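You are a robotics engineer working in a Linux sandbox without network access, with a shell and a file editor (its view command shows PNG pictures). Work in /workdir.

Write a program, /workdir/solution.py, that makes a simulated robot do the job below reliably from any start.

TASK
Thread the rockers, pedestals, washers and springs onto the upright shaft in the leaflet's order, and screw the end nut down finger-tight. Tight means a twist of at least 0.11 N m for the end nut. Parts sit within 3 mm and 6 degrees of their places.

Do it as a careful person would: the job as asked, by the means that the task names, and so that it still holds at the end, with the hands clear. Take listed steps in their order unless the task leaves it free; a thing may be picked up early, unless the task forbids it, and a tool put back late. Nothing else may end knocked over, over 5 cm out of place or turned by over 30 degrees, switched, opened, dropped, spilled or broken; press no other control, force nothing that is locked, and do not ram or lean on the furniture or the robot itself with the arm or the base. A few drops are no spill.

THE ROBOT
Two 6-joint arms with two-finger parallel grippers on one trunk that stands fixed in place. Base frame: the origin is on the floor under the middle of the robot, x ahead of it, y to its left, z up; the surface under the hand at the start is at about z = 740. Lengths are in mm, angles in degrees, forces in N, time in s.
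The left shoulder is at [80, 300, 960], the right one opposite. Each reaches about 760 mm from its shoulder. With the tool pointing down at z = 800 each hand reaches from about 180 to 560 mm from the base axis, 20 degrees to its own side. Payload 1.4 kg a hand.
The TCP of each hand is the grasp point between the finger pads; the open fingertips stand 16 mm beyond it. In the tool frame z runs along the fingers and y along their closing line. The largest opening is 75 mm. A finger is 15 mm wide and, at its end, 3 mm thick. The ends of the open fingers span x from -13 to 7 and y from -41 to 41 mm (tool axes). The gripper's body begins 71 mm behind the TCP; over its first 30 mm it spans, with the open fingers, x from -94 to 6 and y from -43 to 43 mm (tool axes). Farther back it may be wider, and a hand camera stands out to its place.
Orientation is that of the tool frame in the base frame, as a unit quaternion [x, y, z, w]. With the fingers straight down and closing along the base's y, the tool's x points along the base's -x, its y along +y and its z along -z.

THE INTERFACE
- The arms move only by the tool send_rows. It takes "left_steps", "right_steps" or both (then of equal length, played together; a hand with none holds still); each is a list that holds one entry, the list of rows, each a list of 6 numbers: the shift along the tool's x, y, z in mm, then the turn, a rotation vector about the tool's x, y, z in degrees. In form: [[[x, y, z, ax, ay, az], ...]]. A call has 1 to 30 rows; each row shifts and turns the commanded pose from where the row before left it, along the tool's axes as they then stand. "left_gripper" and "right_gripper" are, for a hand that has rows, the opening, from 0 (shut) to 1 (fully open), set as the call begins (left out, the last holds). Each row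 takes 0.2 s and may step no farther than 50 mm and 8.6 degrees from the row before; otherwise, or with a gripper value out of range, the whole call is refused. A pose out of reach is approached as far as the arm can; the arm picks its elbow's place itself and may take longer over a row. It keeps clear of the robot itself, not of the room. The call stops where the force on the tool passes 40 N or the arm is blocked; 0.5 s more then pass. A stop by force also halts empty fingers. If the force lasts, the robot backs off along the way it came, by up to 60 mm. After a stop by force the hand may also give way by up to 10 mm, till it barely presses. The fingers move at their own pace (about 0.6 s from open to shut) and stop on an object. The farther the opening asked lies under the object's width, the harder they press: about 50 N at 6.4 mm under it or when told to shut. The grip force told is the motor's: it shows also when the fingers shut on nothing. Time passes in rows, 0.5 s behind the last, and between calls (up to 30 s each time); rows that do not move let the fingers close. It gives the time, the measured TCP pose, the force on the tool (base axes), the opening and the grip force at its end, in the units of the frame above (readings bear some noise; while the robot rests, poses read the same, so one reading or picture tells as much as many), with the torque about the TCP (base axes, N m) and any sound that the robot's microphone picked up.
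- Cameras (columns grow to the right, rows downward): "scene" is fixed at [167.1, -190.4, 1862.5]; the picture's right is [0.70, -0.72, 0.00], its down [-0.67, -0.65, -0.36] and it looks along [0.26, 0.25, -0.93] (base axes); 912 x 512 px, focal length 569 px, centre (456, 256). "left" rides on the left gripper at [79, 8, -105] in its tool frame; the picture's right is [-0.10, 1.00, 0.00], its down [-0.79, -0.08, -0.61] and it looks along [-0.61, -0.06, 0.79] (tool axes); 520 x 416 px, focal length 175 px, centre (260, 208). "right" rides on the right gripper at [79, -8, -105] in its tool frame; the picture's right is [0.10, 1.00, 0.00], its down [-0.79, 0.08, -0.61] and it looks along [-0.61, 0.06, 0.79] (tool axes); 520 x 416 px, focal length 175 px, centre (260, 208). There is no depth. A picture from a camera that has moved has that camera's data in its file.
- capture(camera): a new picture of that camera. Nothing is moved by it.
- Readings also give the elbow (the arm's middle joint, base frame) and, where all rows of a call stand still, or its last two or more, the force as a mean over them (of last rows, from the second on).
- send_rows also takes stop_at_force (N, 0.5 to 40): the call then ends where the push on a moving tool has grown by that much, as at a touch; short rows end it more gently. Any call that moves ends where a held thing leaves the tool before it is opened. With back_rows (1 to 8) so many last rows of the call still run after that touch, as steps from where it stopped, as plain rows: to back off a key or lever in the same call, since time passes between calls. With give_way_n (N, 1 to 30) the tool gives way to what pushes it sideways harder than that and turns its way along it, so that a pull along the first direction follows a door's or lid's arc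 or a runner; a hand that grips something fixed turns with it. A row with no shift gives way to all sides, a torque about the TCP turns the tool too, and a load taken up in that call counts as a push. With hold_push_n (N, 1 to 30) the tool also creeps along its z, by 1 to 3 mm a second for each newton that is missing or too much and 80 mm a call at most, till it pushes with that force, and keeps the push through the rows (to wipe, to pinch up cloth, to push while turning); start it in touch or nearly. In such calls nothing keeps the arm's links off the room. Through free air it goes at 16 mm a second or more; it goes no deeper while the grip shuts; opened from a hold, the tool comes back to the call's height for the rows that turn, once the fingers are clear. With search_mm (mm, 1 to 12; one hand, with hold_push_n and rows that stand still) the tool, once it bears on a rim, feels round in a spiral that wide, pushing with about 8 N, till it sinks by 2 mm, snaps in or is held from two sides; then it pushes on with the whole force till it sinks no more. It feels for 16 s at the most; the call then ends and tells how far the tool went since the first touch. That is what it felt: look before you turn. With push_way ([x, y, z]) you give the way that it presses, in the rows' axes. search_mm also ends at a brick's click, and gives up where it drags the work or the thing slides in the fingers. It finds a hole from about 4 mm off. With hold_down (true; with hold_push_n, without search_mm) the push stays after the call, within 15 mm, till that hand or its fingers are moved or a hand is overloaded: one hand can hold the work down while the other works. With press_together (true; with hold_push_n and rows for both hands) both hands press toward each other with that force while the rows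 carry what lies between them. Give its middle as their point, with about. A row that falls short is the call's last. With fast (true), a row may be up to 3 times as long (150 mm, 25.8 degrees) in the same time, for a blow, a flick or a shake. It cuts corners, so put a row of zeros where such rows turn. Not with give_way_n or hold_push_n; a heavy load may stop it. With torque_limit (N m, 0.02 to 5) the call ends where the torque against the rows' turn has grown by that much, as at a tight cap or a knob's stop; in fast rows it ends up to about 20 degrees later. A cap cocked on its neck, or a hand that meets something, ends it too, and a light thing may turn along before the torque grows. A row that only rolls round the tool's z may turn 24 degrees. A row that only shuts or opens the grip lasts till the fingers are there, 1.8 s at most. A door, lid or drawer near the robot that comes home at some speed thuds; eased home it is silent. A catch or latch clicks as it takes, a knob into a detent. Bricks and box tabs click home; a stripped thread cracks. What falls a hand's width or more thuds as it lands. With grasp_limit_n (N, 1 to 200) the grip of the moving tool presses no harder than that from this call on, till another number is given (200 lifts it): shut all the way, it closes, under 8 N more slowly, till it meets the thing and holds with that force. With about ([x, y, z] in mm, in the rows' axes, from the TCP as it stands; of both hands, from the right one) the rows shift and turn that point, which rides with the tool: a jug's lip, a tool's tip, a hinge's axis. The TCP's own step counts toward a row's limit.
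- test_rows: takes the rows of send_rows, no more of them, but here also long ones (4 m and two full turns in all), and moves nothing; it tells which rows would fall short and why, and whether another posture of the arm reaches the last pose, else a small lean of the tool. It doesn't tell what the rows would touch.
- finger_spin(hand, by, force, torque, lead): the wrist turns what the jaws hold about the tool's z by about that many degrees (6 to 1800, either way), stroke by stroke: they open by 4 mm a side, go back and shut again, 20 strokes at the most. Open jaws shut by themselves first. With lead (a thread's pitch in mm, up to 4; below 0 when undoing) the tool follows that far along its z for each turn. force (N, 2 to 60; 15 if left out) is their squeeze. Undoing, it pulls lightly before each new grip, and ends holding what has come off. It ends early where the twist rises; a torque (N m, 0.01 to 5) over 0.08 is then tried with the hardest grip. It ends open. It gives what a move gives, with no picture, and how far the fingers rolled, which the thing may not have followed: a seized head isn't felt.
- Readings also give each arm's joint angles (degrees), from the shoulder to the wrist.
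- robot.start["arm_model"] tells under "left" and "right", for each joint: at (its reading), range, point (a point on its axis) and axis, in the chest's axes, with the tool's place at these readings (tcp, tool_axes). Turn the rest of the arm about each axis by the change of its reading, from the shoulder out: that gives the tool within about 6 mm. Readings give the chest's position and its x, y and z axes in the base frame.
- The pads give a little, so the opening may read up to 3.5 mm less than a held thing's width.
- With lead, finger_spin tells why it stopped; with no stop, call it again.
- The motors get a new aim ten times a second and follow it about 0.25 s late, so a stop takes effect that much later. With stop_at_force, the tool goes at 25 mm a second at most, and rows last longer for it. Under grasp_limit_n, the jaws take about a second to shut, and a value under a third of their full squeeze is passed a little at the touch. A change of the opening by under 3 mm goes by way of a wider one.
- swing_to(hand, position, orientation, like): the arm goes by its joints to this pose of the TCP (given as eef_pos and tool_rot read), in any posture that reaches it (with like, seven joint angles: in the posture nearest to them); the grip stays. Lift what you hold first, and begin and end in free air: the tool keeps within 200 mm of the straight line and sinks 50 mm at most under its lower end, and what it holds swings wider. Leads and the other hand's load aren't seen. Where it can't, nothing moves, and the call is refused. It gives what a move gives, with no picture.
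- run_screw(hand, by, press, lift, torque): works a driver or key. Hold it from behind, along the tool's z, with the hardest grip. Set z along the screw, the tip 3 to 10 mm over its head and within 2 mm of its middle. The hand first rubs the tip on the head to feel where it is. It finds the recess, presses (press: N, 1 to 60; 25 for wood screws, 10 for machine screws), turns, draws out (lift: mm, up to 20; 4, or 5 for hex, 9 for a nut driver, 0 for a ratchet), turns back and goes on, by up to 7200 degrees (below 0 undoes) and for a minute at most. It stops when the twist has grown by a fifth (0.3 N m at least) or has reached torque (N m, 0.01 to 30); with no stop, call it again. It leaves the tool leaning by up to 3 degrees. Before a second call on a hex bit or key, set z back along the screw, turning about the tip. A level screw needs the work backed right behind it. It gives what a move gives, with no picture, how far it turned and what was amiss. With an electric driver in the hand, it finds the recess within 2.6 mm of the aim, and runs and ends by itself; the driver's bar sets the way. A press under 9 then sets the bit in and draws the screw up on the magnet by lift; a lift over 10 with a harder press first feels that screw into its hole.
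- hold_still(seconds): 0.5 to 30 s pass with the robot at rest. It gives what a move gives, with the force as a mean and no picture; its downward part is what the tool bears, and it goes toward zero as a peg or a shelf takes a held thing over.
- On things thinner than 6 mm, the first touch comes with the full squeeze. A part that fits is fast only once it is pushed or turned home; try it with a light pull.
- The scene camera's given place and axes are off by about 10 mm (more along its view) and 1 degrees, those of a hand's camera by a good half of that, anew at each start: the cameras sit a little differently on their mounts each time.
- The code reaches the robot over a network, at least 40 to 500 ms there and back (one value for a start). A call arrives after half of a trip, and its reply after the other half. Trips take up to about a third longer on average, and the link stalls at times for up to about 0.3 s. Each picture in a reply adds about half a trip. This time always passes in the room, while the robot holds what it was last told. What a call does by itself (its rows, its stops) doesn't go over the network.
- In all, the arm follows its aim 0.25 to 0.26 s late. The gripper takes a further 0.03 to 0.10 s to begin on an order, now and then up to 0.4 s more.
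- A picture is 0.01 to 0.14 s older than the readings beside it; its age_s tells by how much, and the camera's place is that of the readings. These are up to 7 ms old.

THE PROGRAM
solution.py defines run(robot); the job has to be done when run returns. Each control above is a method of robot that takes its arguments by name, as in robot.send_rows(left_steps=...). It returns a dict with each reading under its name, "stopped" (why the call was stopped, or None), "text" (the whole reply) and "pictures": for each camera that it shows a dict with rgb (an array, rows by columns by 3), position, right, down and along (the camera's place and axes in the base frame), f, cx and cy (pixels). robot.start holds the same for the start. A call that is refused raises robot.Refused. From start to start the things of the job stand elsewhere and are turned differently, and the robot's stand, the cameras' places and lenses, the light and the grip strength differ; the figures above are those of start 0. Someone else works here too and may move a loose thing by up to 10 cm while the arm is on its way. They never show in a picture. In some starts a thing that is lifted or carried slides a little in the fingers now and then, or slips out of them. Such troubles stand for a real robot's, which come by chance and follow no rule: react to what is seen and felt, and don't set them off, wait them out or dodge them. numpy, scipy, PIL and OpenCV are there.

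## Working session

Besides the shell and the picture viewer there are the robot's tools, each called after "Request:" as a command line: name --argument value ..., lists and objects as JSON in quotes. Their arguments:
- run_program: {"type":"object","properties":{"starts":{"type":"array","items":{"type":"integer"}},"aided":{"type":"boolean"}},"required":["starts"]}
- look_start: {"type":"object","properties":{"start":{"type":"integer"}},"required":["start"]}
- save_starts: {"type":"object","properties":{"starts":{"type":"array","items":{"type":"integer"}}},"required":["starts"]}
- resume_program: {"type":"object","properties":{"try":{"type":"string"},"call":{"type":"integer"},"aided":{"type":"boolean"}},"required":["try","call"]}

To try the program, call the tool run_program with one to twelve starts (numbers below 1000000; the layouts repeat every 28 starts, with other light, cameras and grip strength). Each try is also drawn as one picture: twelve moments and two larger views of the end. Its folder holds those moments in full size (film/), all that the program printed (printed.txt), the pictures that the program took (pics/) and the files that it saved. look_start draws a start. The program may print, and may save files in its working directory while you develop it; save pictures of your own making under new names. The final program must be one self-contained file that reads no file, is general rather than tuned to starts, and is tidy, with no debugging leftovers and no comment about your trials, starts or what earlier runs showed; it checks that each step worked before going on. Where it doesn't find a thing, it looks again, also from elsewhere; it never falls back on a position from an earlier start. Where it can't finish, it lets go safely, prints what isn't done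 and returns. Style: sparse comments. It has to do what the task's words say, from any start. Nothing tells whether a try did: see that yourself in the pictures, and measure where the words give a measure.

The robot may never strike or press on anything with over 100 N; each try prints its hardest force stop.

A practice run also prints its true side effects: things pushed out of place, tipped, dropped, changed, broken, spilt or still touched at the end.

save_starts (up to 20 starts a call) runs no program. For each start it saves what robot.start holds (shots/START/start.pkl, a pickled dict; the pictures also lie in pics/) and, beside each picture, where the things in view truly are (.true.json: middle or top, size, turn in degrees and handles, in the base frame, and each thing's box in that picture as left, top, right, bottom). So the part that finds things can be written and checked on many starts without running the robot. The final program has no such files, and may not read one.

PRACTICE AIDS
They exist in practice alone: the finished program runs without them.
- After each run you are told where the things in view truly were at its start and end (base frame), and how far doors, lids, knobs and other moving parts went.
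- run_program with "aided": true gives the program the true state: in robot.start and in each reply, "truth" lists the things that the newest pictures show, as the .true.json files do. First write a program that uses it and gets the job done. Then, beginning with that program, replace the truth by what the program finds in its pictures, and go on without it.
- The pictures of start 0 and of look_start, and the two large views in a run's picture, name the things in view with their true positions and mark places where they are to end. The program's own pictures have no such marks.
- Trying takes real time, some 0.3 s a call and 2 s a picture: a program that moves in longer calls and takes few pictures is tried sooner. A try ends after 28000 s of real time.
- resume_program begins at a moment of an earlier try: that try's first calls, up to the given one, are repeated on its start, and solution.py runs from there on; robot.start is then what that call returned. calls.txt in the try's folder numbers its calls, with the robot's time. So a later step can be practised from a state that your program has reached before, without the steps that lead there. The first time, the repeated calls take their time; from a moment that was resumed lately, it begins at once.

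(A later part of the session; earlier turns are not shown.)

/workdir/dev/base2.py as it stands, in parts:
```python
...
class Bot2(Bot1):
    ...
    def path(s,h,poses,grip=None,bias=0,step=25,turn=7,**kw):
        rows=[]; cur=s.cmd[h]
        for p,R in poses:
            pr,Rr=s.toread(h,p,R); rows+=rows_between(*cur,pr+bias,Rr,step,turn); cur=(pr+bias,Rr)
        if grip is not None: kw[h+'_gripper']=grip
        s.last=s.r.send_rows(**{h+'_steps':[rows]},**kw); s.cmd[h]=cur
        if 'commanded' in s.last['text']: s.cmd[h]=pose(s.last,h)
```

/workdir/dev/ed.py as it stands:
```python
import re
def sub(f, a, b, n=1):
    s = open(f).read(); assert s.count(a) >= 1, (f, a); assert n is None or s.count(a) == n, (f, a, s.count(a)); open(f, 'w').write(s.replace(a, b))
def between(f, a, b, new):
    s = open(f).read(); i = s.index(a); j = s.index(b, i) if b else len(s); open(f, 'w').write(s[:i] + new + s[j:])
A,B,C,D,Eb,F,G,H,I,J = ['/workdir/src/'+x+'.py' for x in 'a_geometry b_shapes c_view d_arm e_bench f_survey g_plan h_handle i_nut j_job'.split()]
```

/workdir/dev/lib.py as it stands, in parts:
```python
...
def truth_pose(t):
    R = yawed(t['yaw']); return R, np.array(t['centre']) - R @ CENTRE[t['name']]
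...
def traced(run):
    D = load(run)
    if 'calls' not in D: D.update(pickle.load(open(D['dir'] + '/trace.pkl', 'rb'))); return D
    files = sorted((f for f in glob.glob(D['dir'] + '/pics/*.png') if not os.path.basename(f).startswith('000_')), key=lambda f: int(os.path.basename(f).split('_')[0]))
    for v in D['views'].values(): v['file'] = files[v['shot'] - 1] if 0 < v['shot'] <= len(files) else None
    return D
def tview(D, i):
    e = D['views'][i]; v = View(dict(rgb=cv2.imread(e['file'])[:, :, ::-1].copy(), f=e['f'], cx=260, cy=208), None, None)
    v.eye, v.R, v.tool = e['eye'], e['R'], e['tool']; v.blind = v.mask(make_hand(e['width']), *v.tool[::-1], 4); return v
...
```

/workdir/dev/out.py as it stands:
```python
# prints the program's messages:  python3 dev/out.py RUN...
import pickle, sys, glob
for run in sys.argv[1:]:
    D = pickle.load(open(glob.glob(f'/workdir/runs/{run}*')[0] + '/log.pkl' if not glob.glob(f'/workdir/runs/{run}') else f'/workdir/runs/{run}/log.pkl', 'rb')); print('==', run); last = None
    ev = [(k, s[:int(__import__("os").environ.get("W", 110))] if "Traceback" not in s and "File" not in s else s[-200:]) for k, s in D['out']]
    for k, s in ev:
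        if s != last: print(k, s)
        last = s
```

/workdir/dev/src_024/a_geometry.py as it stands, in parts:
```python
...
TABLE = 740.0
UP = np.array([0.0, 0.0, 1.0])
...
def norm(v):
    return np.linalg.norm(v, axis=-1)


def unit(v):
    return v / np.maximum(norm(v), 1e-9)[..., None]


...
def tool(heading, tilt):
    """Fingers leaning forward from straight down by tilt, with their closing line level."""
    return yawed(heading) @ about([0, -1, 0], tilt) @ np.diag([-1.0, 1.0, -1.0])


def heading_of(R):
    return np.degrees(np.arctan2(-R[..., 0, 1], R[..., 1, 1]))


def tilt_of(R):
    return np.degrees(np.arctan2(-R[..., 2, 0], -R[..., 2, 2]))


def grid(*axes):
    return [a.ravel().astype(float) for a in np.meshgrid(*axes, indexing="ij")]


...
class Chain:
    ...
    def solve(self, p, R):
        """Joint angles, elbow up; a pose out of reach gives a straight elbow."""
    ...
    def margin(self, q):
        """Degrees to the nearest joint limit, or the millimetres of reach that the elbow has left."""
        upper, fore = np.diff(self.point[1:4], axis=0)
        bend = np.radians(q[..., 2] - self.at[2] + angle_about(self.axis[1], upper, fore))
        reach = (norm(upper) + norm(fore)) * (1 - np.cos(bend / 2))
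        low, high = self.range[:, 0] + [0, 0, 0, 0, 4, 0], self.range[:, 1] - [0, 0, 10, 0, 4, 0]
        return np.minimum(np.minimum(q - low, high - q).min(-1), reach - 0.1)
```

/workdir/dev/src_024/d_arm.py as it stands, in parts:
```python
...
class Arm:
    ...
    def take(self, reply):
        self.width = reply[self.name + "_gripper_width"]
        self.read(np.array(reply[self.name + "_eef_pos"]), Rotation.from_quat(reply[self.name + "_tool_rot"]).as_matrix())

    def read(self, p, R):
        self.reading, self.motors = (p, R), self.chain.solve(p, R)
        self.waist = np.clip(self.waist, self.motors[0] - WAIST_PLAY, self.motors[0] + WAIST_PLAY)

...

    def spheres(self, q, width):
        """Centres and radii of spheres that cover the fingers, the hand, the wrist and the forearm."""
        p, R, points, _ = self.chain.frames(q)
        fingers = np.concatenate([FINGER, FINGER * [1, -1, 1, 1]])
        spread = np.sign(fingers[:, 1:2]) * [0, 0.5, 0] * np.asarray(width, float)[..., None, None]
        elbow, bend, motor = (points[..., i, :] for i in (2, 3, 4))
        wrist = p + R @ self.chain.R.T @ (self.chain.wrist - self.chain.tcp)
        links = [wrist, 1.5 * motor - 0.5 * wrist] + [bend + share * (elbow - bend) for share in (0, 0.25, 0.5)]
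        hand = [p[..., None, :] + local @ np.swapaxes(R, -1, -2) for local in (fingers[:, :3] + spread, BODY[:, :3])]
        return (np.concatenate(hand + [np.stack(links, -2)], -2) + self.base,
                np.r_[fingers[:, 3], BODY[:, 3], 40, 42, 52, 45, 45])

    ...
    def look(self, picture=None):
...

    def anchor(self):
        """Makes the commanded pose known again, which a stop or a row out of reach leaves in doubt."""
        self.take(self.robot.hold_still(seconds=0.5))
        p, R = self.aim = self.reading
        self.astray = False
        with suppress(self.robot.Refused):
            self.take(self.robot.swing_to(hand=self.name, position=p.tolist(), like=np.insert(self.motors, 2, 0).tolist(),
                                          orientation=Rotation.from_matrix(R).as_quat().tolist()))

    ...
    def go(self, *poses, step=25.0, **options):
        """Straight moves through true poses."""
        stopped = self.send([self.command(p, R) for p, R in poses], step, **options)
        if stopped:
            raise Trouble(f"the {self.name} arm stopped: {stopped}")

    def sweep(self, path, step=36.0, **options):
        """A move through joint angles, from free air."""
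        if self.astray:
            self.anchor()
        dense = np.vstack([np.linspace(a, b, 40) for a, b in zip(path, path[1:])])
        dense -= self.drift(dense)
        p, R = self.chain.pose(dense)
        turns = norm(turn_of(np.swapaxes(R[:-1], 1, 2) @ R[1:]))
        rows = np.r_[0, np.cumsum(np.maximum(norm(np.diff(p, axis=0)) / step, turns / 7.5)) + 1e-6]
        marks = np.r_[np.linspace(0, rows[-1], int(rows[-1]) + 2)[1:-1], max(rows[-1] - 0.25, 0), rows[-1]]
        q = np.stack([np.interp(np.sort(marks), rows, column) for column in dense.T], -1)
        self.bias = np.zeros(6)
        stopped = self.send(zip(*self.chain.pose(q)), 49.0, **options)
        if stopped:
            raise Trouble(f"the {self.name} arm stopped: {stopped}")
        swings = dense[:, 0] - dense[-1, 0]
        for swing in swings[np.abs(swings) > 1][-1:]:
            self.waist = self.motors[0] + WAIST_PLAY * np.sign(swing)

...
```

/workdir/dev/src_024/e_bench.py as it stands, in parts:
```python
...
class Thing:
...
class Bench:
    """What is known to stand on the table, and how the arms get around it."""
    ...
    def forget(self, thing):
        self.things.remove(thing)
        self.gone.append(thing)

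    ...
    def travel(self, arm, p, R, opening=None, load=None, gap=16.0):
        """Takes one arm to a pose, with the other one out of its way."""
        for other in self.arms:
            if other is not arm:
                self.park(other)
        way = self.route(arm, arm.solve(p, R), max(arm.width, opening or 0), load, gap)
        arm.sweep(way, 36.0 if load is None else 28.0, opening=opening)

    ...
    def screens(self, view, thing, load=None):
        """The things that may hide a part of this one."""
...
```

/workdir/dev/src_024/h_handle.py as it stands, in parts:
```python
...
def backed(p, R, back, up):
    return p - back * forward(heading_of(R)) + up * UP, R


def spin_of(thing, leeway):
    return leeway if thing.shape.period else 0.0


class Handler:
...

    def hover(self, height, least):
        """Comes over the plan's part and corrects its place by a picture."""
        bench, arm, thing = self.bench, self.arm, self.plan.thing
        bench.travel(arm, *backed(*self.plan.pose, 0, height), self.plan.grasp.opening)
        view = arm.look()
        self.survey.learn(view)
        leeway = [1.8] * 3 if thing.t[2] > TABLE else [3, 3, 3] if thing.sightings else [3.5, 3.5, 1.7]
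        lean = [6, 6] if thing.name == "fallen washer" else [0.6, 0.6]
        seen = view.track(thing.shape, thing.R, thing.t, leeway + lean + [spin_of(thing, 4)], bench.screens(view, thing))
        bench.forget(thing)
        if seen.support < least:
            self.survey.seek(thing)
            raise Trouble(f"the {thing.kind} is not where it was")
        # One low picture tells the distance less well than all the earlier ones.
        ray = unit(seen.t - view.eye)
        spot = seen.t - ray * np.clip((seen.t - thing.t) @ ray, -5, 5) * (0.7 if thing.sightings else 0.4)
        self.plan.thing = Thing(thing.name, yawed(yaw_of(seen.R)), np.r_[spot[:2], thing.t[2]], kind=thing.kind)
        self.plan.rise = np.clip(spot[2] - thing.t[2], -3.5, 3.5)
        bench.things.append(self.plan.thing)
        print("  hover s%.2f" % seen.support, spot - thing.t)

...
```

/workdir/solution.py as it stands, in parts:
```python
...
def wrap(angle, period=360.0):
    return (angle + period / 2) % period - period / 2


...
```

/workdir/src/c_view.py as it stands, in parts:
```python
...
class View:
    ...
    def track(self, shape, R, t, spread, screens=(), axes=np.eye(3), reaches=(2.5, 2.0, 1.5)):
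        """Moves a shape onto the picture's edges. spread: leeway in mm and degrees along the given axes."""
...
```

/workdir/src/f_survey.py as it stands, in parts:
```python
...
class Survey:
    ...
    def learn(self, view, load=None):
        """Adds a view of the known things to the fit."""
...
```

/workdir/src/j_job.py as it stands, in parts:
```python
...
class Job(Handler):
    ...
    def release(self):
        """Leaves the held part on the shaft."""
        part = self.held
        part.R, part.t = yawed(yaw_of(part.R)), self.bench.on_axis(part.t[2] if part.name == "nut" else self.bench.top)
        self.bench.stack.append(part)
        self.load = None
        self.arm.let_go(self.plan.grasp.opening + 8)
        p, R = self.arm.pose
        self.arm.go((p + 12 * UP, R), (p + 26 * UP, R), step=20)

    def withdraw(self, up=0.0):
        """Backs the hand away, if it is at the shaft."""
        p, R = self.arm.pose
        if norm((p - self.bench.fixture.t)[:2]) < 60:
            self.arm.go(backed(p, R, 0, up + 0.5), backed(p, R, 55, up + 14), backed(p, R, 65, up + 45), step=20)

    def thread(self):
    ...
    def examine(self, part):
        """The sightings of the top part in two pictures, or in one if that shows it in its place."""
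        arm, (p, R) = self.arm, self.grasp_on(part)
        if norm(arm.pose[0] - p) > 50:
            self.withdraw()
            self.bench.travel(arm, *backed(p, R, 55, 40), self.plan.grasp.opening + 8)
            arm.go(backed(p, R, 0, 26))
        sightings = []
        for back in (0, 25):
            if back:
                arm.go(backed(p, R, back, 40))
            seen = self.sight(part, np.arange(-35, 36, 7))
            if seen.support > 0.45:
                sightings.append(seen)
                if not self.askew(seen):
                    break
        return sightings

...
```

View /tmp/a.png

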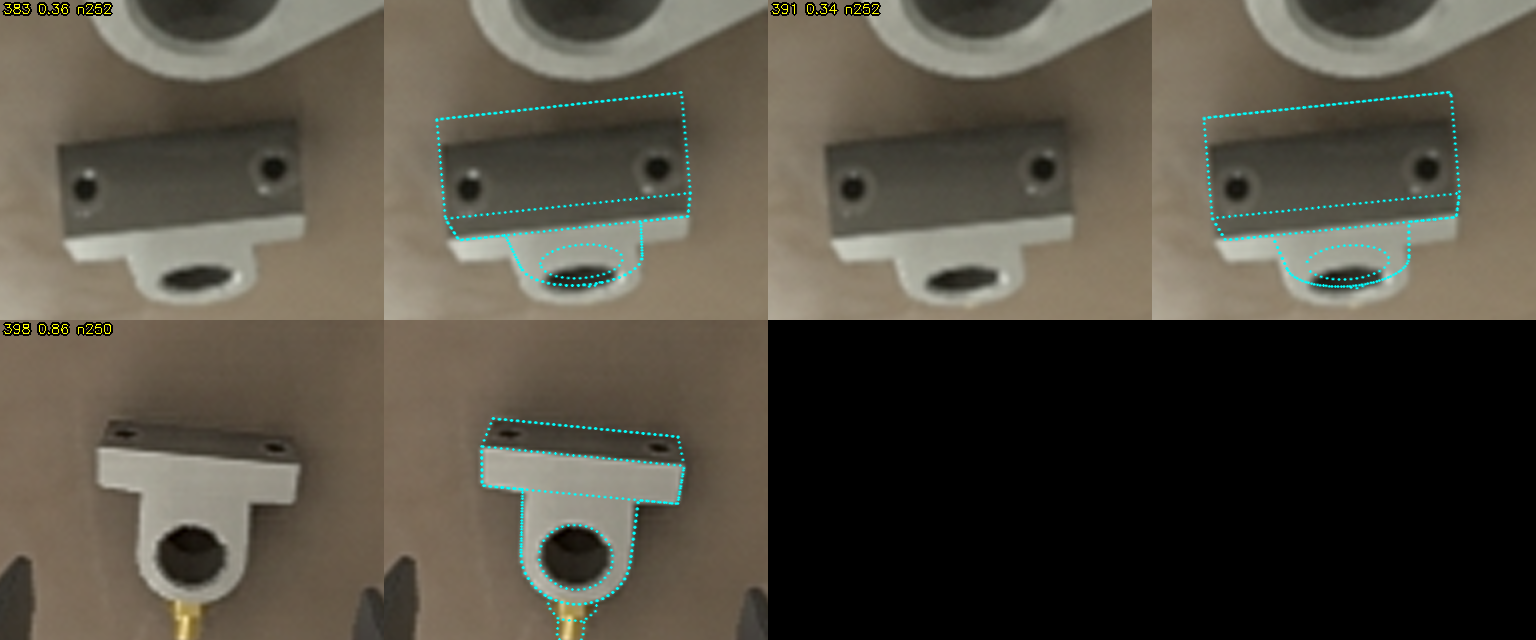

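```bash
cd /workdir; export OMP_NUM_THREADS=1; python3 - <<'E'
exec(open('/workdir/dev/ed.py').read())
sub(D,'''        rows = np.r_[0, np.cumsum(np.maximum(norm(np.diff(p, axis=0)) / step, turns / 7.5)) + 1e-6]
''','''        # Quick joints set the hand swinging, the more so the straighter the elbow is.
        bends = np.abs(np.diff(dense, axis=0))[:, 1:4].max(1) / np.clip(dense[1:, 2] / 12, 2, 7)
        rows = np.r_[0, np.cumsum(np.max([norm(np.diff(p, axis=0)) / step, turns / 7.5, bends], 0)) + 1e-6]
''')
between(H,'    def hover(self','        bench.forget(thing)\n','''    def glance(self, thing):
        """A part's pose in a new picture from near it."""
        view = self.arm.look()
        self.survey.learn(view)
        leeway = [1.8] * 3 if thing.t[2] > TABLE else [3, 3, 3] if thing.sightings else [3.5, 3.5, 1.7]
        turns = [6 if thing.name == "fallen washer" else 0.6] * 2 + [spin_of(thing, 4)]
        near, wide = (view.track(thing.shape, thing.R, thing.t, shifts + turns, self.bench.screens(view, thing))
                      for shifts in (leeway, [4.5] * 3))
        return wide if wide.support > near.support + 0.15 else near

    def hover(self, height, least):
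        """Comes over the plan's part and corrects its place by a picture."""
        bench, arm, thing = self.bench, self.arm, self.plan.thing
        bench.travel(arm, *backed(*self.plan.pose, 0, height), self.plan.grasp.opening)
        seen = self.glance(thing)
        if seen.support < least:
            arm.rest(3.0)
            seen = self.glance(thing)
''')
sub(H,'ray = unit(seen.t - view.eye)','ray = unit(seen.t - seen.view.eye)')
sub(D,'''    def anchor(self):''','''    def rest(self, seconds):
        self.take(self.robot.hold_still(seconds=seconds))

    def anchor(self):''')
sub(D,'''        self.take(self.robot.hold_still(seconds=0.5))
''','''        self.rest(0.5)
''')
E
cat > /tmp/h.py <<'E'
exec(open('/workdir/dev/lib.py').read())
n=0; out=[]
for run in sys.argv[1:]:
    run=os.path.basename(run); D=traced(run)
    for t in D['tracks']:
        if t['where']!='hover': continue
        V=D['views'][t['call']]; v=tview(D,t['call']); v.eye,v.R=t['eye'],t['cam']; b=Bench.__new__(Bench); b.stack=[]
        b.things=[Thing(n_,R,p) for n_,R,p,k in V['things']]; th=min(b.things,key=lambda x:norm(x.t-t['t0'])+99*(x.name!=t['name']))
        near,wide=(v.track(th.shape,t['R0'],t['t0'],s+[.6,.6,spin_of(th,4)],b.screens(v,th)) for s in ([1.8]*3 if t['t0'][2]>741 else [3.5,3.5,1.7],[4.5]*3))
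        n+=1; out.append((th.name,t['support'],near.support))
        if wide.support>near.support+.12 or near.support<.5: print(run,t['call'],th.name,'was %.2f near %.2f wide %.2f'%(t['support'],near.support,wide.support),near.t-t['t0'],wide.t-t['t0'])
r=np.array([o[1:] for o in out if o[0]=='rocker']); print(n,'rockers',100*r.mean(0))
E
python3 /tmp/h.py runs/02[2-5]*
```

```text
023_start10 62 washer was 0.69 near 0.69 wide 0.84 [-0.2  0.   0.1] [ 0.9  3.5 -1.5]
023_start10 73 washer was 0.76 near 0.78 wide 0.91 [ 0.6  0.8 -0.8] [ 0.8  1.6 -1.3]
024_start10 272 spring was 0.11 near 0.09 wide 0.15 [4.7 1.  1.4] [3.3 1.4 5.6]
025_start25 484 washer was 0.74 near 0.74 wide 0.86 [-1.1  0.5  0.6] [-0.   2.8 -0.6]
025_start26 402 rocker was 0.03 near 0.03 wide 0.03 [ 0.2 -1.3 -0.2] [ 0.3 -1.2 -0.7]
025_start3 92 nut was 0.24 near 0.24 wide 0.38 [4.  0.5 0.5] [-4.   0.7 -7. ]
025_start3 383 oil pedestal was 0.36 near 0.36 wide 0.78 [-0.6 -1.3  0.5] [-0.8 -2.5  5.5]
025_start3 391 oil pedestal was 0.34 near 0.34 wide 0.79 [-0.9 -1.5  0.7] [-1.  -2.9  5.7]
025_start3 412 oil pedestal was 0.36 near 0.36 wide 0.77 [-1.1 -2.3  1. ] [-0.8 -3.5  5.8]
025_start3 753 nut was 0.24 near 0.24 wide 0.23 [6.5 1.1 2.2] [-0.6  3.3  6.7]
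199 rockers [66.6 71.8]
```

```bash
cd /workdir; export OMP_NUM_THREADS=1; python3 - <<'E'
exec(open('/workdir/dev/ed.py').read())
between(H,'        near, wide = (view.track','    def hover(self','''        screens = self.bench.screens(view, thing)
        near, wide = (view.track(thing.shape, thing.R, thing.t, shift + turns, screens) for shift in (leeway, [4.5] * 3))
        return wide if near.support < min(0.5, wide.support - 0.15) else near

''')
for f in (F,H,I,J):
    L=open(f).read().split('\n')
    L=[l+'  # dbg' if l.strip().startswith('print(') and not l.strip().startswith(('print(f"Stopped','print("trouble')) else l for l in L]
    open(f,'w').write('\n'.join(L))
E
cat > build.sh <<'E'
#!/bin/bash
# ./build.sh [dev [experiment.py]]
cd /workdir
if [ "$1" = dev ]; then cat src/*.py > solution.py; else cat src/*.py | grep -v '# dbg$' > solution.py; fi
if [ -n "$2" ]; then cat "$2" >> solution.py; fi
if [ "$1" = dev ]; then cat dev/wrap.py >> solution.py; fi
python3 -m py_compile solution.py && wc -l solution.py
E
./build.sh; awk 'length>120{print FILENAME":"FNR": "length}' src/*.py | wc -l; grep -n "print(" solution.py; python3 -m pyflakes solution.py 2>&1 | head; ./build.sh dev
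```

```text
2225 solution.py
19
2172:            print("trouble:", str(trouble)[:120])
2220:            print(f"Stopped: {trouble}. Not done: {', '.join(ORDER[done:])}.")
python3.13: No module named pyflakes
2290 solution.py
```

Request:
run_program --starts '[30,32,34,36]' --aided true

```text
start 30: the program ran to its end; ended at 1453 s after 916 calls; force stops 0; side effects: none; picture: runs/026_start30/film.png
truly, at the start (base frame, mm): inlet rocker middle [539.0, 254.0, 749.0], turned -122.0 degrees; plain pedestal middle [292.0, -198.0, 751.0], turned 69.0 degrees; exhaust rocker middle [316.0, 162.0, 749.0], turned -105.0 degrees; thrust washer middle [445.0, -254.0, 757.0], turned -90.0 degrees; spacer spring middle [299.0, -294.0, 752.0], turned 77.0 degrees; thrust washer middle [445.0, -202.0, 757.0], turned -90.0 degrees; inlet rocker middle [556.0, 380.0, 749.0], turned -139.0 degrees; oil-feed pedestal middle [564.0, -113.0, 751.0], turned -44.0 degrees; exhaust rocker middle [388.0, 402.0, 749.0], turned -78.0 degrees; thrust washer middle [445.0, -150.0, 757.0], turned -90.0 degrees; spacer spring middle [316.0, -17.0, 752.0], turned -1.0 degrees; thrust washer middle [445.0, -98.0, 757.0], turned -90.0 degrees; inlet rocker middle [373.0, 521.0, 749.0], turned 124.0 degrees; plain pedestal middle [639.0, 15.0, 751.0], turned -122.0 degrees; exhaust rocker middle [433.0, 242.0, 749.0], turned -48.0 degrees; thrust washer middle [445.0, -46.0, 757.0], turned -90.0 degrees
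truly, at the end (base frame, mm): inlet rocker middle [472.0, 100.0, 872.0], turned -90.0 degrees; plain pedestal middle [463.0, 105.0, 805.0], turned -91.0 degrees; exhaust rocker middle [472.0, 100.0, 912.0], turned -90.0 degrees; thrust washer middle [470.0, 105.0, 948.0], turned 40.0 degrees; spacer spring middle [470.0, 106.0, 935.0], turned -160.0 degrees; thrust washer middle [470.0, 105.0, 922.0], turned 44.0 degrees; inlet rocker middle [472.0, 101.0, 958.0], turned -89.0 degrees; oil-feed pedestal middle [472.0, 105.0, 892.0], turned -90.0 degrees; exhaust rocker middle [472.0, 100.0, 998.0], turned -90.0 degrees; inlet rocker middle [472.0, 100.0, 785.0], turned -91.0 degrees; plain pedestal middle [463.0, 105.0, 978.0], turned -91.0 degrees; exhaust rocker middle [472.0, 100.0, 825.0], turned -90.0 degrees; thrust washer middle [470.0, 105.0, 1009.0], turned 11.0 degrees; end nut middle [470.0, 105.0, 1019.0], turned 125.0 degrees; bronze bush middle [163.0, -660.0, 848.0], slid to 0.0 (shut 0.0, open 24.0); idler pulley middle [163.0, -660.0, 820.0], turned -90.0 degrees
truly, parts that move: bronze bush slides from 0 (shut) to 24 (open) mm: 0 at the start, 0 to 0 on the way, 0 at the end
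calls 916 cpu 87 stack 17 troubles 1

start 32: the program ran to its end; ended at 1475 s after 971 calls; force stops 0; side effects: none; picture: runs/026_start32/film.png
truly, at the start (base frame, mm): inlet rocker middle [425.0, 174.0, 749.0], turned -116.0 degrees; plain pedestal middle [367.0, -274.0, 751.0], turned 83.0 degrees; exhaust rocker middle [356.0, 60.0, 749.0], turned -12.0 degrees; thrust washer middle [495.0, -354.0, 757.0], turned -90.0 degrees; spacer spring middle [646.0, -78.0, 752.0], turned 130.0 degrees; thrust washer middle [495.0, -302.0, 757.0], turned -90.0 degrees; inlet rocker middle [343.0, 284.0, 749.0], turned 28.0 degrees; oil-feed pedestal middle [412.0, -31.0, 751.0], turned 27.0 degrees; exhaust rocker middle [509.0, 245.0, 749.0], turned 94.0 degrees; thrust washer middle [495.0, -250.0, 757.0], turned -90.0 degrees; spacer spring middle [669.0, -269.0, 752.0], turned -178.0 degrees; thrust washer middle [496.0, -198.0, 757.0], turned -91.0 degrees; inlet rocker middle [508.0, 366.0, 749.0], turned 22.0 degrees; plain pedestal middle [635.0, 33.0, 751.0], turned -165.0 degrees; exhaust rocker middle [598.0, 230.0, 749.0], turned 146.0 degrees; thrust washer middle [495.0, -146.0, 757.0], turned -90.0 degrees
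truly, at the end (base frame, mm): inlet rocker middle [522.0, 0.0, 785.0], turned -90.0 degrees; plain pedestal middle [513.0, 5.0, 805.0], turned -91.0 degrees; exhaust rocker middle [522.0, 0.0, 825.0], turned -90.0 degrees; thrust washer middle [520.0, 5.0, 922.0], turned -95.0 degrees; spacer spring middle [519.0, 6.0, 935.0], turned 137.0 degrees; inlet rocker middle [522.0, 0.0, 958.0], turned -88.0 degrees; oil-feed pedestal middle [523.0, 5.0, 892.0], turned -90.0 degrees; exhaust rocker middle [522.0, 1.0, 912.0], turned -90.0 degrees; thrust washer middle [520.0, 5.0, 948.0], turned -81.0 degrees; inlet rocker middle [522.0, 0.0, 872.0], turned -90.0 degrees; plain pedestal middle [512.0, 5.0, 978.0], turned -89.0 degrees; exhaust rocker middle [522.0, 0.0, 998.0], turned -90.0 degrees; thrust washer middle [520.0, 5.0, 1009.0], turned -79.0 degrees; end nut middle [520.0, 5.0, 1019.0], turned 171.0 degrees; idler pulley middle [213.0, -760.0, 820.0], turned -90.0 degrees; press bed pin middle [327.0, -760.0, 689.0], turned -90.0 degrees
calls 971 cpu 87 stack 17 troubles 4

start 34: the program ran to its end; ended at 514 s after 338 calls; force stops 0; side effects: none; picture: runs/026_start34/film.png
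truly, at the start (base frame, mm): inlet rocker middle [385.0, 173.0, 749.0], turned 23.0 degrees; plain pedestal middle [416.0, -184.0, 751.0], turned -120.0 degrees; exhaust rocker middle [450.0, 445.0, 749.0], turned 70.0 degrees; thrust washer middle [495.0, -254.0, 757.0], turned -90.0 degrees; spacer spring middle [407.0, -265.0, 752.0], turned 56.0 degrees; thrust washer middle [495.0, -202.0, 757.0], turned -90.0 degrees; inlet rocker middle [618.0, 457.0, 749.0], turned 111.0 degrees; oil-feed pedestal middle [351.0, 44.0, 751.0], turned -97.0 degrees; exhaust rocker middle [344.0, 299.0, 749.0], turned 114.0 degrees; thrust washer middle [495.0, -150.0, 757.0], turned -90.0 degrees; spacer spring middle [344.0, 109.0, 752.0], turned 136.0 degrees; thrust washer middle [495.0, -98.0, 757.0], turned -90.0 degrees; inlet rocker middle [456.0, 312.0, 749.0], turned 100.0 degrees; plain pedestal middle [704.0, 149.0, 751.0], turned -104.0 degrees; exhaust rocker middle [591.0, 251.0, 749.0], turned -47.0 degrees; thrust washer middle [495.0, -46.0, 757.0], turned -90.0 degrees
truly, at the end (base frame, mm): inlet rocker middle [522.0, 100.0, 785.0], turned -91.0 degrees; plain pedestal middle [512.0, 105.0, 805.0], turned -91.0 degrees; exhaust rocker middle [450.0, 445.0, 749.0], turned 70.0 degrees; thrust washer middle [495.0, -254.0, 757.0], turned -90.0 degrees; spacer spring middle [520.0, 104.0, 848.0], turned 68.0 degrees; thrust washer middle [520.0, 105.0, 835.0], turned 20.0 degrees; inlet rocker middle [618.0, 457.0, 749.0], turned 111.0 degrees; oil-feed pedestal middle [351.0, 44.0, 751.0], turned -97.0 degrees; exhaust rocker middle [344.0, 299.0, 749.0], turned 114.0 degrees; thrust washer middle [520.0, 105.0, 861.0], turned 20.0 degrees; spacer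 spring middle [344.0, 109.0, 752.0], turned 136.0 degrees; thrust washer middle [495.0, -98.0, 757.0], turned -90.0 degrees; inlet rocker middle [522.0, 100.0, 872.0], turned -90.0 degrees; plain pedestal middle [704.0, 149.0, 751.0], turned -104.0 degrees; exhaust rocker middle [522.0, 100.0, 825.0], turned -90.0 degrees; thrust washer middle [495.0, -46.0, 757.0], turned -90.0 degrees
calls 338 cpu 53 stack 7 troubles 17

start 36: the program ran to its end; ended at 1302 s after 879 calls; force stops 0; side effects: none; picture: runs/026_start36/film.png
truly, at the start (base frame, mm): inlet rocker middle [292.0, 94.0, 749.0], turned -70.0 degrees; plain pedestal middle [573.0, -456.0, 751.0], turned 68.0 degrees; exhaust rocker middle [439.0, 84.0, 749.0], turned -68.0 degrees; thrust washer middle [445.0, -404.0, 757.0], turned -90.0 degrees; spacer spring middle [583.0, -44.0, 752.0], turned 70.0 degrees; thrust washer middle [445.0, -352.0, 757.0], turned -90.0 degrees; inlet rocker middle [425.0, 235.0, 749.0], turned -82.0 degrees; oil-feed pedestal middle [713.0, -278.0, 751.0], turned 171.0 degrees; exhaust rocker middle [527.0, 246.0, 749.0], turned -102.0 degrees; thrust washer middle [446.0, -300.0, 757.0], turned -84.0 degrees; spacer spring middle [345.0, -45.0, 752.0], turned 159.0 degrees; thrust washer middle [445.0, -248.0, 757.0], turned -90.0 degrees; inlet rocker middle [337.0, 208.0, 749.0], turned -28.0 degrees; plain pedestal middle [336.0, -208.0, 751.0], turned -76.0 degrees; exhaust rocker middle [565.0, 105.0, 749.0], turned -77.0 degrees; thrust washer middle [445.0, -196.0, 757.0], turned -90.0 degrees
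truly, at the end (base frame, mm): inlet rocker middle [472.0, -50.0, 872.0], turned -90.0 degrees; plain pedestal middle [463.0, -45.0, 978.0], turned -90.0 degrees; exhaust rocker middle [472.0, -50.0, 998.0], turned -90.0 degrees; spacer spring middle [470.0, -44.0, 935.0], turned 67.0 degrees; inlet rocker middle [472.0, -50.0, 785.0], turned -90.0 degrees; oil-feed pedestal middle [473.0, -45.0, 892.0], turned -89.0 degrees; exhaust rocker middle [472.0, -50.0, 825.0], turned -91.0 degrees; thrust washer middle [470.0, -45.0, 922.0], turned -75.0 degrees; thrust washer middle [470.0, -45.0, 948.0], turned -65.0 degrees; inlet rocker middle [472.0, -50.0, 958.0], turned -89.0 degrees; plain pedestal middle [462.0, -46.0, 805.0], turned -89.0 degrees; exhaust rocker middle [472.0, -50.0, 912.0], turned -90.0 degrees; thrust washer middle [470.0, -45.0, 1009.0], turned -64.0 degrees; end nut middle [470.0, -45.0, 1019.0], turned -35.0 degrees; bronze bush middle [163.0, -810.0, 848.0], slid to 0.0 (shut 0.0, open 24.0)
truly, parts that move: bronze bush slides from 0 (shut) to 24 (open) mm: 0 at the start, 0 to 0 on the way, 0 at the end
calls 879 cpu 89 stack 17 troubles 0
```

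```bash
cd /workdir; export OMP_NUM_THREADS=1; python3 dev/out.py 026_start34 | awk '$1>=265' | cut -c1-130| head -70; for r in 026_start30 026_start32; do python3 dev/out.py $r | grep  "trouble\|=="; done
```

```text
== 026_start34
269   load [76.3 76.7 71.8]
269   seen s0.86 [-0.   0.2]
273   low 1007.3
275   feel 5.0 3.8 z1011.3
277   feel 5.6 3.0 z1010.9
280   press 994.0 [-0.5 -0.1]
281   engage -9.1
286   seat 1.1
287   inlet rocker s0.82 b0.76 [1.5 0.2 0.1] [-0.1  0.  -0.6] 3.5 was -0.5
289   inlet rocker s0.78 b0.77 [ 0.4  0.1 -0. ] [-0.   0.  -0.1] 0.3 was 0.4
293   inlet rocker s0.74 b0.81 [-0.5  0.1  0.3] [0.1 0.  0.2] 0.7 was 0.3
294 trouble: the left arm stopped: it fell short
298   inlet rocker s0.82 b0.81 [-0.5 -0.2  0.2] [-0.1  0.1  0.6] 0.6 was 0.3
299 trouble: the left arm stopped: it fell short
327   inlet rocker s0.84 b0.79 [ 1.3 -0.7  0.3] [0.1 0.1 0.7] 0.4 was 0.3
328 trouble: the left arm stopped: it fell short
335 Stopped: the inlet rocker is not in its place. Not done: inlet rocker, oil pedestal, exhaust rocker, washer, s
== 026_start30
481 trouble: the fingers didn't close on the inlet rocker
== 026_start32
91 trouble: the right arm stopped: stopped in row 4 (right hand): the held thing left the tool; the commanded pos
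387 trouble: the left arm stopped: it fell short
570 trouble: the left arm stopped: stopped in row 4 (left hand): the held thing left the tool; the commanded pose 
936 trouble: the left arm stopped: stopped in row 1 (left hand): the held thing left the tool; the commanded pose 
```

```bash
cd /workdir; export OMP_NUM_THREADS=1; cat > /tmp/v.py <<'E'
exec(open('/workdir/dev/lib.py').read())
for run,rng in (('026_start34',range(290,304)),('026_start32',range(384,392))):
  D=traced(run)
  for i in rng:
    n,kw,r=D['log'][i-1]; c=D['calls'].get(i)
    if c: print(i,n,c['where'][-30:],c['pose'][0],'h%.0f t%.0f'%(heading_of(c['pose'][1]),tilt_of(c['pose'][1])),r[c['arm']+'_joint angles'],[l[:330] for l in r['text'].split('\n') if 'reach' in l])
E
python3 /tmp/v.py
```

```text
290 send_rows fit>thread>release>let_go [523.2 112.  881.4] h-104 t61 [8.6, 62.3, 0.0, 43.2, 83.7, 30.8, -101.0] []
291 send_rows fit>thread>release>let_go>grip [522.9 111.9 881.2] h-104 t61 [8.6, 62.3, 0.0, 43.3, 83.7, 30.8, -101.0] []
292 send_rows fit>thread>release>go [531.7 110.7 904.8] h-104 t60 [8.7, 61.9, 0.0, 38.3, 85.9, 30.8, -100.7] []
294 send_rows fit>square>withdraw>go [530.7 123.4 903.6] h-104 t60 [6.9, 60.6, 0.0, 41.2, 85.9, 30.8, -103.4] ['left hand out of reach, approached as far as the arm can: row 3 (row 3: joint 4 at its end (1 is at the shoulder); short by 20.0 mm and 1.0 degrees)']
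295 send_rows >__exit__>guard>recover>let_go [530.6 123.6 903.5] h-104 t60 [6.9, 60.6, 0.0, 41.2, 86.0, 30.8, -103.4] []
296 send_rows it__>guard>recover>let_go>grip [530.6 123.6 903.6] h-104 t60 [6.9, 60.6, 0.0, 41.2, 86.0, 30.8, -103.4] []
297 send_rows it__>guard>recover>withdraw>go [532.5 124.  916.3] h-104 t60 [7.0, 59.3, 0.0, 40.5, 86.2, 31.1, -102.6] ['left hand out of reach, approached as far as the arm can: row 2 (row 2: joint 4 at its end (1 is at the shoulder); short by 14.0 mm and 1.0 degrees)']
299 send_rows fit>square>withdraw>go [526.9 130.1 917.9] h-103 t60 [6.2, 57.6, 0.0, 43.4, 86.3, 31.1, -103.5] ['left hand out of reach, approached as far as the arm can: row 2 (row 2: joint 4 at its end (1 is at the shoulder); short by 10.0 mm and 1.0 degrees)']
300 send_rows >__exit__>guard>recover>let_go [526.6 130.2 917.4] h-103 t60 [6.3, 57.7, 0.0, 43.4, 86.4, 31.1, -103.5] []
301 send_rows it__>guard>recover>let_go>grip [526.6 130.2 917.4] h-103 t60 [6.3, 57.7, 0.0, 43.4, 86.4, 31.1, -103.5] []
302 send_rows it__>guard>recover>withdraw>go [525.3 130.4 928. ] h-103 t60 [6.4, 56.1, 0.0, 43.9, 86.5, 31.1, -102.9] ['left hand out of reach, approached as far as the arm can: row 2 (row 2: joint 4 at its end (1 is at the shoulder); short by 14.0 mm and 1.0 degrees)']
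303 send_rows fit>square>examine>withdraw>go [525.6 137.8 930.8] h-103 t60 [5.4, 55.3, 0.0, 44.9, 86.6, 31.2, -103.7] ['left hand out of reach, approached as far as the arm can: row 2 (row 2: joint 4 at its end (1 is at the shoulder); short by 11.0 mm and 1.0 degrees)']
385 send_rows fit>square>examine>go [527.5  32.7 952. ] h-100 t61 [16.3, 56.6, 0.0, 38.0, 73.4, 29.3, -74.6] []
387 send_rows fit>square>withdraw>go [538.8  74.  956.7] h-101 t60 [11.5, 61.6, 0.0, 27.1, 86.4, 29.0, -85.3] ['left hand out of reach, approached as far as the arm can: row 4 (row 4: joint 4 at its end (1 is at the shoulder); short by 10.0 mm and 0.0 degrees)']
388 hold_still amine>travel>sweep>anchor>rest [538.5  74.  956.9] h-101 t60 [11.5, 61.5, 0.0, 27.1, 86.5, 29.0, -85.2] []
389 swing_to re>examine>travel>sweep>anchor [548.6  72.  959.7] h-101 t60 [11.6, 63.1, 0.0, 23.5, 85.7, 29.0, -85.2] []
390 send_rows it>square>examine>travel>sweep [532.5  69.3 958.2] h-99 t61 [12.4, 57.8, 0.0, 34.1, 81.6, 28.8, -81.0] []
391 send_rows fit>square>examine>go [524.1  14.2 942.6] h-99 t61 [18.7, 53.5, 0.0, 46.3, 63.1, 29.8, -68.3] []
```

```bash
cd /workdir; export OMP_NUM_THREADS=1; python3 - <<'E'
exec(open('/workdir/dev/ed.py').read())
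sub(D,'''    def spheres(self, q, width):''','''    def eased(self, p, R):
        """A pose at the same place, turned as little as will keep the joints off their ends."""
        turn, lean = grid(np.arange(-32, 33, 4), [0, -4, 4])
        axes = tool(heading_of(R) + turn, tilt_of(R) + lean)
        cramped = np.maximum(4 - self.margin(self.solve(p, axes)), 0)
        return p, axes[(np.abs(turn) + 4 * np.abs(lean) + 10 * cramped).argmin()]

    def spheres(self, q, width):''')
sub(J,'''            self.arm.go(backed(p, R, 0, up + 0.5), backed(p, R, 55, up + 14), backed(p, R, 65, up + 45), step=20)
''','''            way = [self.arm.eased(*backed(p, R, back, up + rise)) for back, rise in ((25, 6), (55, 14), (65, 45))]
            with suppress(Trouble):
                self.arm.go(backed(p, R, 0, up + 0.5), *way, step=20)
''')
sub(J,'''        self.arm.go((p + 12 * UP, R), (p + 26 * UP, R), step=20)''','''        self.arm.go((p + 12 * UP, R), self.arm.eased(p + 26 * UP, R), step=20)''')
sub(J,'''            self.bench.travel(arm, *backed(p, R, 55, 40), self.plan.grasp.opening + 8)
            arm.go(backed(p, R, 0, 26))
''','''            self.bench.travel(arm, *arm.eased(*backed(p, R, 55, 40)), self.plan.grasp.opening + 8)
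            arm.go(arm.eased(*backed(p, R, 0, 26)))
''')
sub(J,'''                arm.go(backed(p, R, back, 40))''','''                arm.go(arm.eased(*backed(p, R, back, 40)))''')
E
python3 dev/out.py 026_start30 | awk '$1>=465 && $1<=500' | grep -v feel; python3 dev/hl.py 026_start30 468 478 | cut -c1-150; python3 - <<'E'
exec(open('/workdir/dev/lib.py').read())
D=traced('026_start30')
for i in range(468,483):
    r=D['log'][i-1][2]; c=D['calls'].get(i)
    print(i,c and c['pose'][0],[(truth_pose(x)[1],x['yaw'],x['tilt']) for x in r.get('truth') or [] if x['name']=='inlet rocker' and x['centre'][2]<770])
E
```

```text
468   washer s0.85 b0.76 [-0.1 -0.   1.2] [-0.3 -0.  -0.2] -140.0 was -140.0
469 restage inlet rocker [558.6 386.4 740. ] left 180 15.0 -2 2.5
472   hover s0.79 [-0.1  0.9 -0. ]
481   confirm rocker s0.71 [526.1 439.1 740.4]
481 trouble: the fingers didn't close on the inlet rocker
481 restage inlet rocker [526.1 439.1 740. ] left 180 15.0 -2 2.5
483   hover s0.81 [0.1 0.  0.2]
491   load [81.3 81.3 80.4]
496 direct inlet rocker [519.8 359.8 740. ] left 0 52.0 -1 2.5
498   hover s0.76 [-0.7  0.5  1. ]
468 capture | assembly s0.76 d[-1.   1.1  1.2] r[-0.   0.3  0. ] | washer s0.85 d[-0.3 -0.  -0.2] r[ 1.1 -0.2 -0. ]
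   >>   washer s0.85 b0.76 [-0.1 -0.   1.2] [-0.3 -0.  -0.2] -140.0 was -140
469 r square>withdraw>go h70 t51 lag [ 1. -0.  4.] w 53.9 
   >> restage inlet rocker [558.6 386.4 740. ] left 180 15.0 -2 2.5
470 r travel>park>sweep h-20 t10 lag [-1. -3. -1.] w 74.9 
471 l hover>travel>sweep h41 t15 lag [ 1. -0. -5.] w 43.9 
472 capture | rocker s0.79 d[ 0.2  1.1 -0.5] r[ 0.  -0.1  0.1] | rocker s0.77 d[ 0.2  1.1 -0.6] r[ 0.  -0.1  0. ]
   >>   hover s0.79 [-0.1  0.9 -0. ]
473 l pick>lower>go h41 t15 lag [ 0. -0. -4.] w 43.9 
474 l pick>lower>go h41 t15 lag [-1.  0. -3.] w 43.9 
475 l pick>close_on>grip h41 t15 lag [-1.  0. -2.] w 0.0 
476 l pick>close_on>grip h41 t15 lag [-1. -0. -2.] w 43.6 
477 l handle>pick>go h41 t14 lag [0. 2. 4.] w 43.6 
478 l ok_at>travel>sweep h-90 t0 lag [ 0. -1.  0.] w 74.9 
468 None [(array([559.2, 385.4, 740. ]), -139.0, 0)]
469 [ 445.4   40.2 1028.3] [(array([559.2, 385.4, 740. ]), -139.0, 0)]
470 [ 331.6 -396.7  930.5] [(array([559.2, 385.4, 740. ]), -139.0, 0)]
471 [556.1 386.7 839.5] [(array([559.2, 385.4, 740. ]), -139.0, 0)]
472 None [(array([559.2, 385.4, 740. ]), -139.0, 0)]
473 [556.8 386.6 777.3] [(array([527.3, 435.7, 740. ]), -151.0, 0)]
474 [558.4 386.9 760.3] [(array([527.3, 435.7, 740. ]), -151.0, 0)]
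475 [558.1 386.8 758.8] [(array([527.3, 435.7, 740. ]), -151.0, 0)]
476 [558.7 387.1 759.2] [(array([527.3, 435.7, 740. ]), -151.0, 0)]
477 [556.8 385.5 827.5] [(array([527.3, 435.7, 740. ]), -151.0, 0)]
478 [550.6 368.8 845.5] [(array([527.3, 435.7, 740. ]), -151.0, 0)]
479 None [(array([527.3, 435.7, 740. ]), -151.0, 0)]
480 [527.3 403.3 800. ] [(array([527.3, 435.7, 740. ]), -151.0, 0)]
481 None [(array([527.3, 435.7, 740. ]), -151.0, 0)]
482 [523.1 435.7 831.4] [(array([527.3, 435.7, 740. ]), -151.0, 0)]
```

```bash
cd /workdir; ./build.sh dev
```

```text
2299 solution.py
```

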